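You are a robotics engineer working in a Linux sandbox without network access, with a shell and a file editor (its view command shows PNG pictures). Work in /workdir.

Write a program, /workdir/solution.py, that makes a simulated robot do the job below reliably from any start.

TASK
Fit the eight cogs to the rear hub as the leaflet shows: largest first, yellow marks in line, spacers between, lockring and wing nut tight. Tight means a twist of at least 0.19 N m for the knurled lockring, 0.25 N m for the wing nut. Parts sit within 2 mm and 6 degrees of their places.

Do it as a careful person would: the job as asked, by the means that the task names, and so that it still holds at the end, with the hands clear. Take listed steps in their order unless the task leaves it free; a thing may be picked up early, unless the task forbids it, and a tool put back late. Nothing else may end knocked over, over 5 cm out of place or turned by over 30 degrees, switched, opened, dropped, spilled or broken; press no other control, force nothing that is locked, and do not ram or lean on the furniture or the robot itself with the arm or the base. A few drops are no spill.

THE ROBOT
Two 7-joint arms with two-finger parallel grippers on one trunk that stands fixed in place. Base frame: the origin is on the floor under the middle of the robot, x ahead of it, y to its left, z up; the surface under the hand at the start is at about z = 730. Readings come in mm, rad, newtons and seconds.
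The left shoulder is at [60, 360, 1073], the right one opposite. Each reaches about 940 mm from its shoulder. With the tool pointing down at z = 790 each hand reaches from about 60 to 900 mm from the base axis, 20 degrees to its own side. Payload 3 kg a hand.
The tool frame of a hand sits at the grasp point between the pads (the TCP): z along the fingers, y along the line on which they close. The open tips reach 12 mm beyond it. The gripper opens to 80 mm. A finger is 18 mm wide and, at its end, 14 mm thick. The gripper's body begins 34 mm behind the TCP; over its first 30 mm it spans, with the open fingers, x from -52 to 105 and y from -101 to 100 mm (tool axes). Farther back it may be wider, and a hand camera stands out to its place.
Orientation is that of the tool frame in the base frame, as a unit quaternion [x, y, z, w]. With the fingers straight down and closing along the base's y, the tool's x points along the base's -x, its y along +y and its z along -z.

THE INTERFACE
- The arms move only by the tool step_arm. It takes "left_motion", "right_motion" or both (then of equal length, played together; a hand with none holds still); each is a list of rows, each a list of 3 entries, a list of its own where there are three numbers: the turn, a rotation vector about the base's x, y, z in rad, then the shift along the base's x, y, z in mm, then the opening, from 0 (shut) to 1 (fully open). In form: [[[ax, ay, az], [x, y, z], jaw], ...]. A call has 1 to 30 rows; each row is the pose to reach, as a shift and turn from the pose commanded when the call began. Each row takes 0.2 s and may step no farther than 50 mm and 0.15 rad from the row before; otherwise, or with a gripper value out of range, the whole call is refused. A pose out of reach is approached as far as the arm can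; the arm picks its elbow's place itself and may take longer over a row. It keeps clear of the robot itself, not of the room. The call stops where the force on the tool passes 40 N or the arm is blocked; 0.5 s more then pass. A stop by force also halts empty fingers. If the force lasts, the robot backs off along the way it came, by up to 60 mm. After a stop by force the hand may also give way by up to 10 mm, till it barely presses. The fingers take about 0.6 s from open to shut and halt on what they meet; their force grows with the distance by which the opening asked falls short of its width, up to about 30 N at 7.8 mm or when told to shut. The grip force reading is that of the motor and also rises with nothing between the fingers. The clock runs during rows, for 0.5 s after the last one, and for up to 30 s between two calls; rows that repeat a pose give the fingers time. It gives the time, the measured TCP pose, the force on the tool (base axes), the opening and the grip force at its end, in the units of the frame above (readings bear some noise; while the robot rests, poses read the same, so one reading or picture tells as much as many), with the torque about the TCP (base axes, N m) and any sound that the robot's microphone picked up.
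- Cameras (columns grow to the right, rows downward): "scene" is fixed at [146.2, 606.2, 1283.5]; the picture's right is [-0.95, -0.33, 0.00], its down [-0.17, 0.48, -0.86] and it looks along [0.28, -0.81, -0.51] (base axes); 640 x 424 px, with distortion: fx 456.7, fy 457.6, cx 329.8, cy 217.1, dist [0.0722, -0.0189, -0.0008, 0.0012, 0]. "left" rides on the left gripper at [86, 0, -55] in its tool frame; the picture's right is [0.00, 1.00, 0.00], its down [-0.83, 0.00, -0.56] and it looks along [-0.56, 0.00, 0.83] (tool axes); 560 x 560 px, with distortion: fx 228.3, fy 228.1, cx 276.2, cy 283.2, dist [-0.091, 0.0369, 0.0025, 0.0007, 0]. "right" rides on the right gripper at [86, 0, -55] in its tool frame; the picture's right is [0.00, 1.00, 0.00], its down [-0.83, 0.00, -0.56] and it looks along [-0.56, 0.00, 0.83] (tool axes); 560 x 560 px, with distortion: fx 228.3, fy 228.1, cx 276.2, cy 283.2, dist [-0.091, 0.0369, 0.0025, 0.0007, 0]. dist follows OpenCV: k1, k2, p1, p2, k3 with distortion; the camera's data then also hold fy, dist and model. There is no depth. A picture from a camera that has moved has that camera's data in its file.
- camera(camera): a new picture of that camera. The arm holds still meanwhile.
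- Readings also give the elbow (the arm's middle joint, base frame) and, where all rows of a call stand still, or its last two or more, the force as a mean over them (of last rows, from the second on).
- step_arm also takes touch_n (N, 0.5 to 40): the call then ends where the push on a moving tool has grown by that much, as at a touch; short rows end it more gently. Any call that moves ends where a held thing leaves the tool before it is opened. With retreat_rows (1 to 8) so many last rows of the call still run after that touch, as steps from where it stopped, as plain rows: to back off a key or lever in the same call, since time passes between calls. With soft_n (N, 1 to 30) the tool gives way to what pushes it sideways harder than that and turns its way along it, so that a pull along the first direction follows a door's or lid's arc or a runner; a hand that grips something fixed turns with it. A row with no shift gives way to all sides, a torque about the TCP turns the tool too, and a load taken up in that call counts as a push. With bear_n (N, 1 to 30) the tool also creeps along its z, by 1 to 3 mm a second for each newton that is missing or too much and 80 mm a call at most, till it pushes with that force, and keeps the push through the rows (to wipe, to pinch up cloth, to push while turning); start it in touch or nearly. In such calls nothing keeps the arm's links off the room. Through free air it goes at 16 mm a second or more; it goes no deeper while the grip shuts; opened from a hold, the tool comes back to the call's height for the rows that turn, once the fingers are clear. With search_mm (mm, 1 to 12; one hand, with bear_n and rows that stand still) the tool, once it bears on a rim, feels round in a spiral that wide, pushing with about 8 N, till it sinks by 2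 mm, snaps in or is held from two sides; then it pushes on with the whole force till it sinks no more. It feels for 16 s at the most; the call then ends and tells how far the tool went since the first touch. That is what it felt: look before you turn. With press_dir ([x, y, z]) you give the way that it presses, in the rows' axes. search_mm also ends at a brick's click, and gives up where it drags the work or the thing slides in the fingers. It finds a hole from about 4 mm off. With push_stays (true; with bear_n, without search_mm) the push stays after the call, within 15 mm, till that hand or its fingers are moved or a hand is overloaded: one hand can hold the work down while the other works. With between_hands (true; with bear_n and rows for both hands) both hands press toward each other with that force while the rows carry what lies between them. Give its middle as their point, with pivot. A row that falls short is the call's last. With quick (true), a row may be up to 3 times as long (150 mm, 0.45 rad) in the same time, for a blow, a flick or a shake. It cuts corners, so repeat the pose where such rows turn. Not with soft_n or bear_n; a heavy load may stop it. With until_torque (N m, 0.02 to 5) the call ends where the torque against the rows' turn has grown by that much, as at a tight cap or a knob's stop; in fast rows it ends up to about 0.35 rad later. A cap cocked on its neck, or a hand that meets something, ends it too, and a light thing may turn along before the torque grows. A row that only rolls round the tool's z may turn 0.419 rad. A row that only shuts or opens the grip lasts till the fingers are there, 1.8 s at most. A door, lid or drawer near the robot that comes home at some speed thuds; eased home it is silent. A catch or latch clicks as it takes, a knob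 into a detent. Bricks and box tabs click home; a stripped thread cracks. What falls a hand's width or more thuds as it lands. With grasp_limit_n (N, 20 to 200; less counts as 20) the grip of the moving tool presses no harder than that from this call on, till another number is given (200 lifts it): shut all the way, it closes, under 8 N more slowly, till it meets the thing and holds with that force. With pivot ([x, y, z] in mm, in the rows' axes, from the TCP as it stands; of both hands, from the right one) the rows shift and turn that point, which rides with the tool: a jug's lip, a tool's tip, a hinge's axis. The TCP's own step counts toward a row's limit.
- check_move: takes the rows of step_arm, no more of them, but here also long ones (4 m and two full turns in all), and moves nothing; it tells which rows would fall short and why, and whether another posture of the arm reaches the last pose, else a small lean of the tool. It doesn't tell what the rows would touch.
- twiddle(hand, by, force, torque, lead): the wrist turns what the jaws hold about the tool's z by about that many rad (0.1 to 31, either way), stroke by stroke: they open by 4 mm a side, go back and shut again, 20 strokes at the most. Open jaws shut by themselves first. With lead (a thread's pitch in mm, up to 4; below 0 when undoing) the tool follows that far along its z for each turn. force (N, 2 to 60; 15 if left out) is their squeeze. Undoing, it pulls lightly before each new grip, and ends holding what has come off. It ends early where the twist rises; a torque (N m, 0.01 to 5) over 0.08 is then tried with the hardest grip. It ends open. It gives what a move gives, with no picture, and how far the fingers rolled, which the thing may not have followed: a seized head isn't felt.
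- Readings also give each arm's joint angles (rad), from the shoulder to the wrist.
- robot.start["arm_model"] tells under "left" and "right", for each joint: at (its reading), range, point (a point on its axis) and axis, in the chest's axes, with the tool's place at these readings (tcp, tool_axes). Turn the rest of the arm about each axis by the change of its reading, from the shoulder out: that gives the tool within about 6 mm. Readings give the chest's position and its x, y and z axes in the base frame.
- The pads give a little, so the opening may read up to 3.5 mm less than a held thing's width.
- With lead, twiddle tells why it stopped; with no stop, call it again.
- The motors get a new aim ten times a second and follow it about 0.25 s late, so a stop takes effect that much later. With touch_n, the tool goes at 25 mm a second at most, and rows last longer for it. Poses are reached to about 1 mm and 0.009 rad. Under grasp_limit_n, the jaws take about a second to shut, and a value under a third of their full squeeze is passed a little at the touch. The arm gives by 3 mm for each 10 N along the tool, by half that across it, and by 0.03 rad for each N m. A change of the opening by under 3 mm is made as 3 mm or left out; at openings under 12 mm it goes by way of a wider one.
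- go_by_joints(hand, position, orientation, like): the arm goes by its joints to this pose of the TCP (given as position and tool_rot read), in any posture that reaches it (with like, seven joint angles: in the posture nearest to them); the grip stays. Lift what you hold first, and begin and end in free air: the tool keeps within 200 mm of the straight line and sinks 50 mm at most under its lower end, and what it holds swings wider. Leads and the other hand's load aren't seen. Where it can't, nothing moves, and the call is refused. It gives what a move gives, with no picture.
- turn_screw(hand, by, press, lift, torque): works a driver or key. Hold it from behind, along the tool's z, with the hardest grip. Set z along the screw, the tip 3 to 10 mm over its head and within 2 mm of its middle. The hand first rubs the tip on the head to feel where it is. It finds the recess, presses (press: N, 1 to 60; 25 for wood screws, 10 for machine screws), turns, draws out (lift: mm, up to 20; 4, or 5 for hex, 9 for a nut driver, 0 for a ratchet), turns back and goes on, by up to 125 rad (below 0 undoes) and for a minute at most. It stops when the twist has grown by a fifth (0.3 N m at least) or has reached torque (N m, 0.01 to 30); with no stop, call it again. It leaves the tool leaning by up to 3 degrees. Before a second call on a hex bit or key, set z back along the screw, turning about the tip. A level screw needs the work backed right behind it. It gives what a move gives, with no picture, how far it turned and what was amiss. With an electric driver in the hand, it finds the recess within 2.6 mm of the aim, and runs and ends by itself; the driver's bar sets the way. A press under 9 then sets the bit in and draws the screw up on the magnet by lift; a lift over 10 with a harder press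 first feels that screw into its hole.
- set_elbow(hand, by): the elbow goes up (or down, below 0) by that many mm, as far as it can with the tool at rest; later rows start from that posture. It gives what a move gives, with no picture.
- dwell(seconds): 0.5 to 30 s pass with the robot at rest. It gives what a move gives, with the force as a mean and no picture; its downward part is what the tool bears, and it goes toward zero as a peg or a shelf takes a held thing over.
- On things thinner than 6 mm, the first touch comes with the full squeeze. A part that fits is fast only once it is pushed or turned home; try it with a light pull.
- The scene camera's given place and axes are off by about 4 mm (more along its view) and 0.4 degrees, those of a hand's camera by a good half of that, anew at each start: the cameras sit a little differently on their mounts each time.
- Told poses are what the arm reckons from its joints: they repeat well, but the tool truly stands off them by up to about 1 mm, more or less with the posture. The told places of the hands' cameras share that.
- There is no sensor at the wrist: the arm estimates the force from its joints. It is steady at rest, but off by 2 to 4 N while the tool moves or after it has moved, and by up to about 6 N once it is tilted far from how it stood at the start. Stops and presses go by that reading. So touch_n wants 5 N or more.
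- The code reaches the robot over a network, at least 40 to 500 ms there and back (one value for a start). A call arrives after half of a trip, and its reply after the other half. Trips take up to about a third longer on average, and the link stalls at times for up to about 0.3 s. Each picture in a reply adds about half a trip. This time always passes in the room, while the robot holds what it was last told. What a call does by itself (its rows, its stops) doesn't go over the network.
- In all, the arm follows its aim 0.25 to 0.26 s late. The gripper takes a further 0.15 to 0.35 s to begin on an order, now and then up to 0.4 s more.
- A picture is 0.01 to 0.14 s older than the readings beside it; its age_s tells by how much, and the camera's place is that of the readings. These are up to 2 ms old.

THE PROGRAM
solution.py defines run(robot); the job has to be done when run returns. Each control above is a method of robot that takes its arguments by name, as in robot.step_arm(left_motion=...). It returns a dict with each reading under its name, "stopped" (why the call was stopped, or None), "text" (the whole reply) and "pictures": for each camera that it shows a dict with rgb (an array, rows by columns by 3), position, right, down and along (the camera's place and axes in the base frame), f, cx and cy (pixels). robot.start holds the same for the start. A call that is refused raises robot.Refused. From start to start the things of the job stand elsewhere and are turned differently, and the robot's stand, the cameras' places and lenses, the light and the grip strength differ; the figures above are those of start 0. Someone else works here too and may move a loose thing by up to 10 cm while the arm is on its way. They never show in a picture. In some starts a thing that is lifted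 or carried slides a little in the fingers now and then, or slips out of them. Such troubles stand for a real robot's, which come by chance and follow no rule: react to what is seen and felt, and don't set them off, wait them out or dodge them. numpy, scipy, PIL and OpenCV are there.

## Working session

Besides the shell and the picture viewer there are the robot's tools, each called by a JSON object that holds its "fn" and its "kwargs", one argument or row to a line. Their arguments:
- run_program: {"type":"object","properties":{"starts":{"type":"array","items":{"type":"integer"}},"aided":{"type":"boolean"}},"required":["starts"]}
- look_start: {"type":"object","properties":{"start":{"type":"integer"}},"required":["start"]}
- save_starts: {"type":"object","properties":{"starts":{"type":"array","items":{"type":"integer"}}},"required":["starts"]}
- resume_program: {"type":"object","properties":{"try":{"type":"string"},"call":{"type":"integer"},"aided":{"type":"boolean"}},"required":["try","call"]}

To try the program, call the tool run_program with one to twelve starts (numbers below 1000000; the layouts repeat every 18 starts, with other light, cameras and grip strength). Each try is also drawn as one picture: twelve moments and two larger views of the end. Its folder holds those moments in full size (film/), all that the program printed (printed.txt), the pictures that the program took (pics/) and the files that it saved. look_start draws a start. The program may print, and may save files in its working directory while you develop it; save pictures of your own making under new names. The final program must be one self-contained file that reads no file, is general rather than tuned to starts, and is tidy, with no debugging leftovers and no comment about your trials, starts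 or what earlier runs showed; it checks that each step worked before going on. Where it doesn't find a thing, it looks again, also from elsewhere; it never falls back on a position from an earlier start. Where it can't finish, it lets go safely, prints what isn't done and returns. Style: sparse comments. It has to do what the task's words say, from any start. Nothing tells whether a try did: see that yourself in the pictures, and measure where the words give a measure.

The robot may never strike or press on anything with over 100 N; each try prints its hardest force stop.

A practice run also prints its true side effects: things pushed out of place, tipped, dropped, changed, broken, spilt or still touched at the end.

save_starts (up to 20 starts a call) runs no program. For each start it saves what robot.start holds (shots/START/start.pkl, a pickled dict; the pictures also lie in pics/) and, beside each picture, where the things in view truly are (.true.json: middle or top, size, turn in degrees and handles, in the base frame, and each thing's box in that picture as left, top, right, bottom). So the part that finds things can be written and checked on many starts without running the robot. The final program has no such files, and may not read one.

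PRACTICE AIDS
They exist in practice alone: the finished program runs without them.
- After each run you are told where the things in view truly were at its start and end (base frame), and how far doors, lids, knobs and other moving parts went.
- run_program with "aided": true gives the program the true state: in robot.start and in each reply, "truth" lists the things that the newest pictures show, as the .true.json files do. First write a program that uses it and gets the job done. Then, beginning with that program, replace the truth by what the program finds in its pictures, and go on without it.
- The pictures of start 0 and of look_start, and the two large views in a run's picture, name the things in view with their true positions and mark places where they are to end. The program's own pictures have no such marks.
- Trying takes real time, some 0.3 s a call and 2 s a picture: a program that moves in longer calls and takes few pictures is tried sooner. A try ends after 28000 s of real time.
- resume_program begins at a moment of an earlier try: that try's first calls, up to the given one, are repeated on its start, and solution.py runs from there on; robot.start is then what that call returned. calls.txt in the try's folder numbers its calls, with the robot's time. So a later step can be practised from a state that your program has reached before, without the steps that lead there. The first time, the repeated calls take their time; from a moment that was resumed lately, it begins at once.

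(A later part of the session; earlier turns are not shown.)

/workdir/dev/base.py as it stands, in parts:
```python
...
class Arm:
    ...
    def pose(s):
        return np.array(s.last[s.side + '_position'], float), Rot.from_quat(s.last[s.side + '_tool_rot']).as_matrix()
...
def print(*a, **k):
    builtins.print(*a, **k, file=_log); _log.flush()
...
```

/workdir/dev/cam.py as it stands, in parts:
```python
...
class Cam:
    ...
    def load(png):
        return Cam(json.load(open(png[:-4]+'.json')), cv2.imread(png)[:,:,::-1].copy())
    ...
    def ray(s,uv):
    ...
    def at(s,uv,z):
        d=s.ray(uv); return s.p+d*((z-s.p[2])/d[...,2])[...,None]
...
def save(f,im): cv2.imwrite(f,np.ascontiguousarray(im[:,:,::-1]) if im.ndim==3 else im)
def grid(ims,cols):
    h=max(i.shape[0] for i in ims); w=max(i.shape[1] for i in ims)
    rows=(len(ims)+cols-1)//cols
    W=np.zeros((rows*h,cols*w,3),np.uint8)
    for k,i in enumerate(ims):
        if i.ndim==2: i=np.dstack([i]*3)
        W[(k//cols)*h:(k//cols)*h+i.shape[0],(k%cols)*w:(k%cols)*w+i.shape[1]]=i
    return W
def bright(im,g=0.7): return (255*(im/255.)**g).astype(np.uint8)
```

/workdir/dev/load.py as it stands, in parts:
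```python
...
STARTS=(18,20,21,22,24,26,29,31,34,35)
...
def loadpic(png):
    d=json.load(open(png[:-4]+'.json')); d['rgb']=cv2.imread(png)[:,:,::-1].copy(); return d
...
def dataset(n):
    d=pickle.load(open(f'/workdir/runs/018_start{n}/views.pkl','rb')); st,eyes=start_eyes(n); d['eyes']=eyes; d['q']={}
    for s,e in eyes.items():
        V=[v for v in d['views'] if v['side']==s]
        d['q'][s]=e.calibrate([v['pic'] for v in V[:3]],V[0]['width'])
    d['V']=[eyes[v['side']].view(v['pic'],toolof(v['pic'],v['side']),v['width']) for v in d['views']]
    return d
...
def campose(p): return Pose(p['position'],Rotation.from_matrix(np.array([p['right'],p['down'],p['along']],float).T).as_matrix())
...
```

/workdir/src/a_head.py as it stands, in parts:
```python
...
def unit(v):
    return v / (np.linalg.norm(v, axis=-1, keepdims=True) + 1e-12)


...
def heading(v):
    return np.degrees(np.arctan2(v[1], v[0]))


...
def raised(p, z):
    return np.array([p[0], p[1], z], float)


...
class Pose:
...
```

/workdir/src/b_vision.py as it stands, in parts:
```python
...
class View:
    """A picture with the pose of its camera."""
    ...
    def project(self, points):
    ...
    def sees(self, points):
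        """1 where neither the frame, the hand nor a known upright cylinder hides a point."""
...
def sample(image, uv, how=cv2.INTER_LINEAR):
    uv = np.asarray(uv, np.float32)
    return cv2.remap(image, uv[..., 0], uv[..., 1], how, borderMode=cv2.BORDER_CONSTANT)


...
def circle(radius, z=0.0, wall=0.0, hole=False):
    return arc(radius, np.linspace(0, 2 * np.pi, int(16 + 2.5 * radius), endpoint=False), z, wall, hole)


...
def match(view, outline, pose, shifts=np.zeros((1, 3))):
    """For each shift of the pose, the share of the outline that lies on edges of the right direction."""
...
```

View /tmp/m.png

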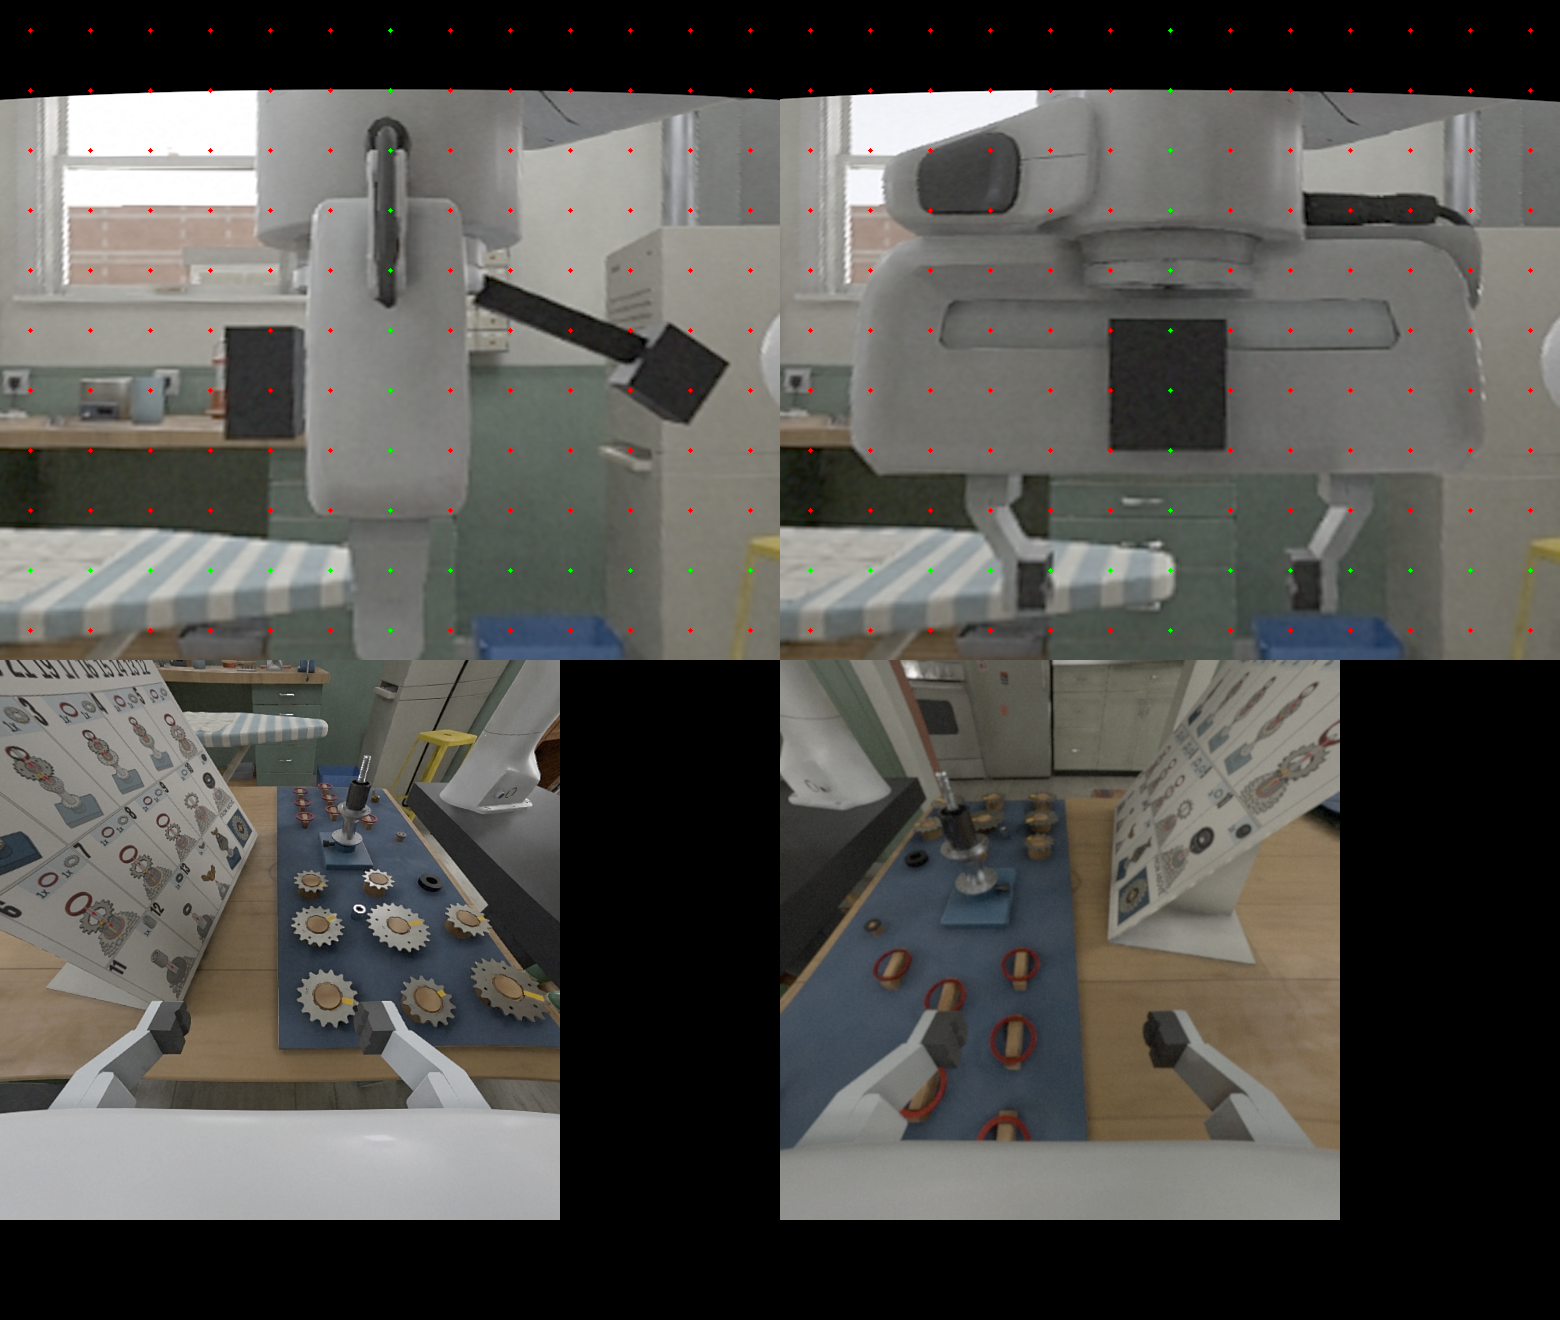

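```bash
cd /workdir; cat > /tmp/t.py <<'E'
exec(open('/workdir/dev/load.py').read())
from cam import Cam
M=pickle.load(open('/workdir/runs/020_start26/views.pkl','rb')); c=Cam(M[4]['pic'])
a,b=c.at([180,343],735),c.at([256,178],735); e=unit(b-a); print(a,b,heading(e))
for o,uv in ((a,[0,232]),(b,[152,0])):
    r=c.ray(uv); p=c.p+r*((o-c.p)@e)/(r@e); d=p-o; print(p,np.degrees(np.arctan2(d[2],np.hypot(d[0],d[1]))))
tr=pickle.load(open('/tmp/truth.pkl','rb'))
from scipy.ndimage import maximum_filter
rs=np.arange(2,24,0.2); zs=np.arange(736,766,0.4); a=np.linspace(0,2*np.pi,40,endpoint=False); ims=[]
D={n:dataset(n) for n in STARTS}
for name,m,z0,idx in (('ring',circle(20.3),753,(4,6,10,11)),('washer',circle(11),753,(9,10,11,12)),('nut',circle(10)+circle(5),751,(3,12,13)),('sleeve',circle(9),757,(2,3,4,6,7,10,12,14))):
  acc=0
  for n in STARTS:
    d=D[n]; H=d['H']
    if name=='sleeve' and n==22: continue
    p=raised({'washer':H+[-140,-60,0],'sleeve':d['sleeve']}.get(name,tr[n].get(name)),z0)
    V=[d['V'][i] for i in idx if d['V'][i].sees(p+m.points).mean()>0.95 and np.linalg.norm(d['V'][i].pose.p-p)<290]
    if not V: continue
    P0=fit(V,m,Pose(p),(2,2,0,0,0,0))
    if name=='ring' and match(V[-1],m,P0)[0]<0.3: print('skip',n); continue
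    for v in V:
        P=raised(P0.p,0)+np.stack(np.broadcast_arrays(rs[None,:,None]*np.cos(a),rs[None,:,None]*np.sin(a),zs[:,None,None]),-1); T=np.stack([-np.sin(a),np.cos(a),0*a],-1)
        uv=v.project(P); t=unit(v.project(P+0.3*T)-uv); nn=np.stack([t[...,1],-t[...,0]],-1); f=lambda u: sample(v.tone,u.reshape(-1,40,2))
        acc=acc+np.minimum(np.linalg.norm(f(uv+0.5*nn)-f(uv-0.5*nn),axis=2),25).mean(1).reshape(len(zs),-1)
  pk=np.argwhere((acc==maximum_filter(acc,(7,5)))&(acc>np.percentile(acc,85)))
  print(name,[(round(zs[k],1),round(rs[j],1),round(float(acc[k,j]/acc.max()),2)) for k,j in pk])
for n in (24,29):
  for i,p in ((10,tr[n]['ring']),(11,D[n]['H']+[-140,-60,753]),(13,tr[n]['nut']),(12,tr[n]['nut']),(14,D[n]['sleeve'])):
    v=D[n]['V'][i]; u=np.clip(v.project(np.array(p,float)).astype(int),50,510); ims.append(cv2.resize(bright(v.rgb[u[1]-50:u[1]+50,u[0]-50:u[0]+50],0.5),None,fx=3,fy=3,interpolation=cv2.INTER_CUBIC))
save('/tmp/m.png',grid(ims,5))
E
python3 /tmp/t.py 2>&1 | sed 's/np.float64//g'
```

```text
[736.39 250.78 735.  ] [ 663.45 -129.08  735.  ] -100.86991903226587
[806.8  237.26 901.15] 66.65979858385123
[ 795.08 -154.36  984.69] 61.773235935819926
skip 31
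ring [((742.4), (2.0), 0.53), ((742.4), (19.4), 0.51), ((744.4), (3.6), 0.46), ((746.0), (16.2), 0.49), ((747.2), (5.8), 0.49), ((748.8), (7.2), 0.51), ((753.2), (20.4), 0.63), ((753.6), (10.2), 1.0), ((758.8), (5.6), 0.55), ((759.6), (4.6), 0.54), ((762.0), (2.0), 0.57)]
washer [((738.4), (7.6), 0.45), ((740.4), (2.0), 0.46), ((743.2), (2.8), 0.45), ((745.2), (5.0), 0.46), ((746.4), (6.0), 0.44), ((746.8), (3.4), 0.46), ((747.6), (7.4), 0.49), ((748.8), (9.6), 0.47), ((753.2), (5.2), 0.89), ((753.2), (11.2), 0.65), ((753.6), (3.2), 1.0), ((762.8), (2.8), 0.44)]
nut [((736.0), (7.0), 0.48), ((738.0), (9.0), 0.53), ((739.2), (2.0), 0.5), ((743.6), (3.6), 0.63), ((746.0), (6.2), 0.56), ((746.8), (8.8), 0.53), ((751.2), (10.0), 0.83), ((751.6), (5.0), 1.0), ((758.0), (3.0), 0.55)]
sleeve [((745.2), (3.6), 0.69), ((749.6), (3.4), 0.69), ((756.8), (5.0), 1.0), ((757.6), (9.0), 0.89)]
```

View /tmp/m.png

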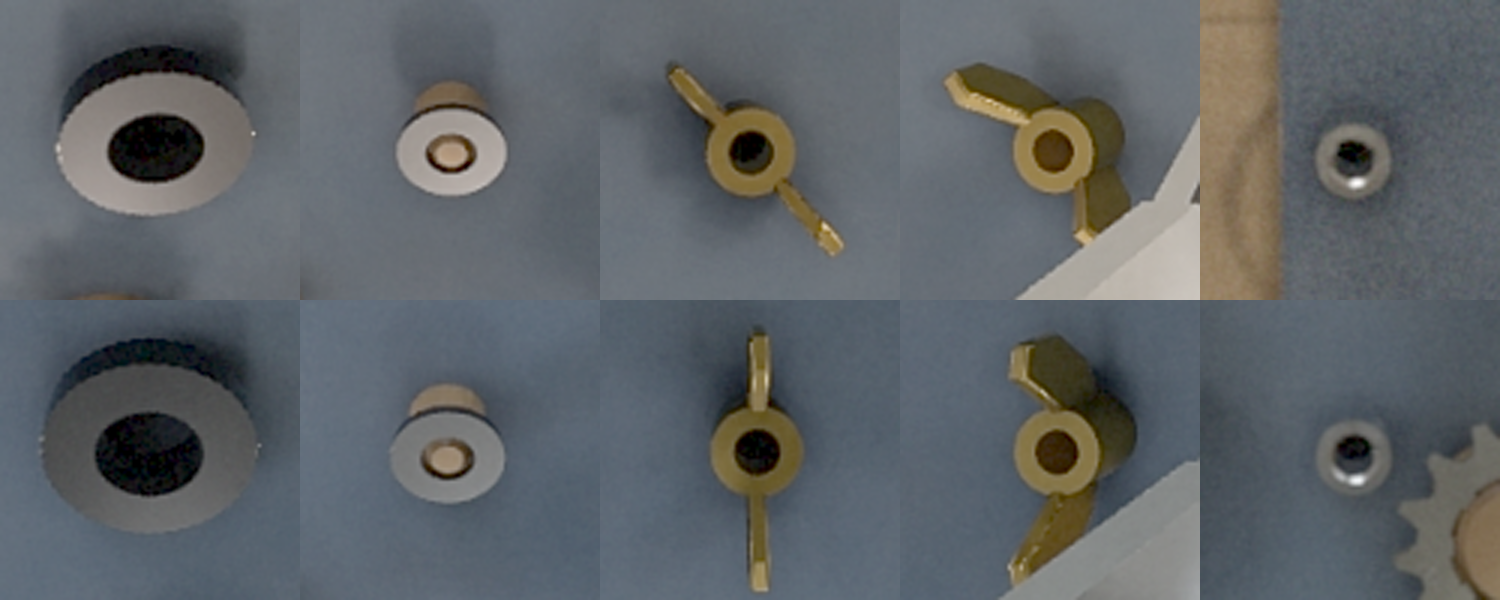

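```bash
cd /workdir; ls runs/014_start9/pics/*.png | xargs -n1 basename | tr '\n' ' '; python3 - <<'E'
exec(open('/workdir/dev/load.py').read())
F=sorted(glob.glob('/workdir/runs/014_start9/pics/*_[lr]*.png'))[2:]
ims=[]
for i in (0,1,2,3,4,6,7,8,10,11,12,28,35,36,56,60):
    p=loadpic(F[i]); c=campose(p); v=View(p,c); u=np.clip(v.project(np.array([480,-65,875.])).astype(int),130,430)
    ims.append(cv2.resize(bright(p['rgb'][u[1]-130:u[1]+130,u[0]-130:u[0]+130],0.7),None,fx=1.5,fy=1.5,interpolation=cv2.INTER_CUBIC))
save('/tmp/m.png',grid(ims,4))
E
```

```text
000_left.png 000_right.png 000_scene.png 014_left.png 018_right.png 030_left.png 034_left.png 039_left.png 048_right.png 057_right.png 060_right.png 066_right.png 071_left.png 081_left.png 084_left.png 090_left.png 095_right.png 103_right.png 106_right.png 112_right.png 117_left.png 125_left.png 127_left.png 133_left.png 137_right.png 145_right.png 147_right.png 153_right.png 158_left.png 166_left.png 168_left.png 173_left.png 178_right.png 186_right.png 188_right.png 194_right.png 198_left.png 206_left.png 208_left.png 213_left.png 218_right.png 225_right.png 227_right.png 233_right.png 237_left.png 245_left.png 247_left.png 252_left.png 257_right.png 264_right.png 266_right.png 272_right.png 276_left.png 283_left.png 286_left.png 291_left.png 295_right.png 303_right.png 305_right.png 310_right.png 316_left.png 323_left.png 325_left.png 330_left.png 
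```

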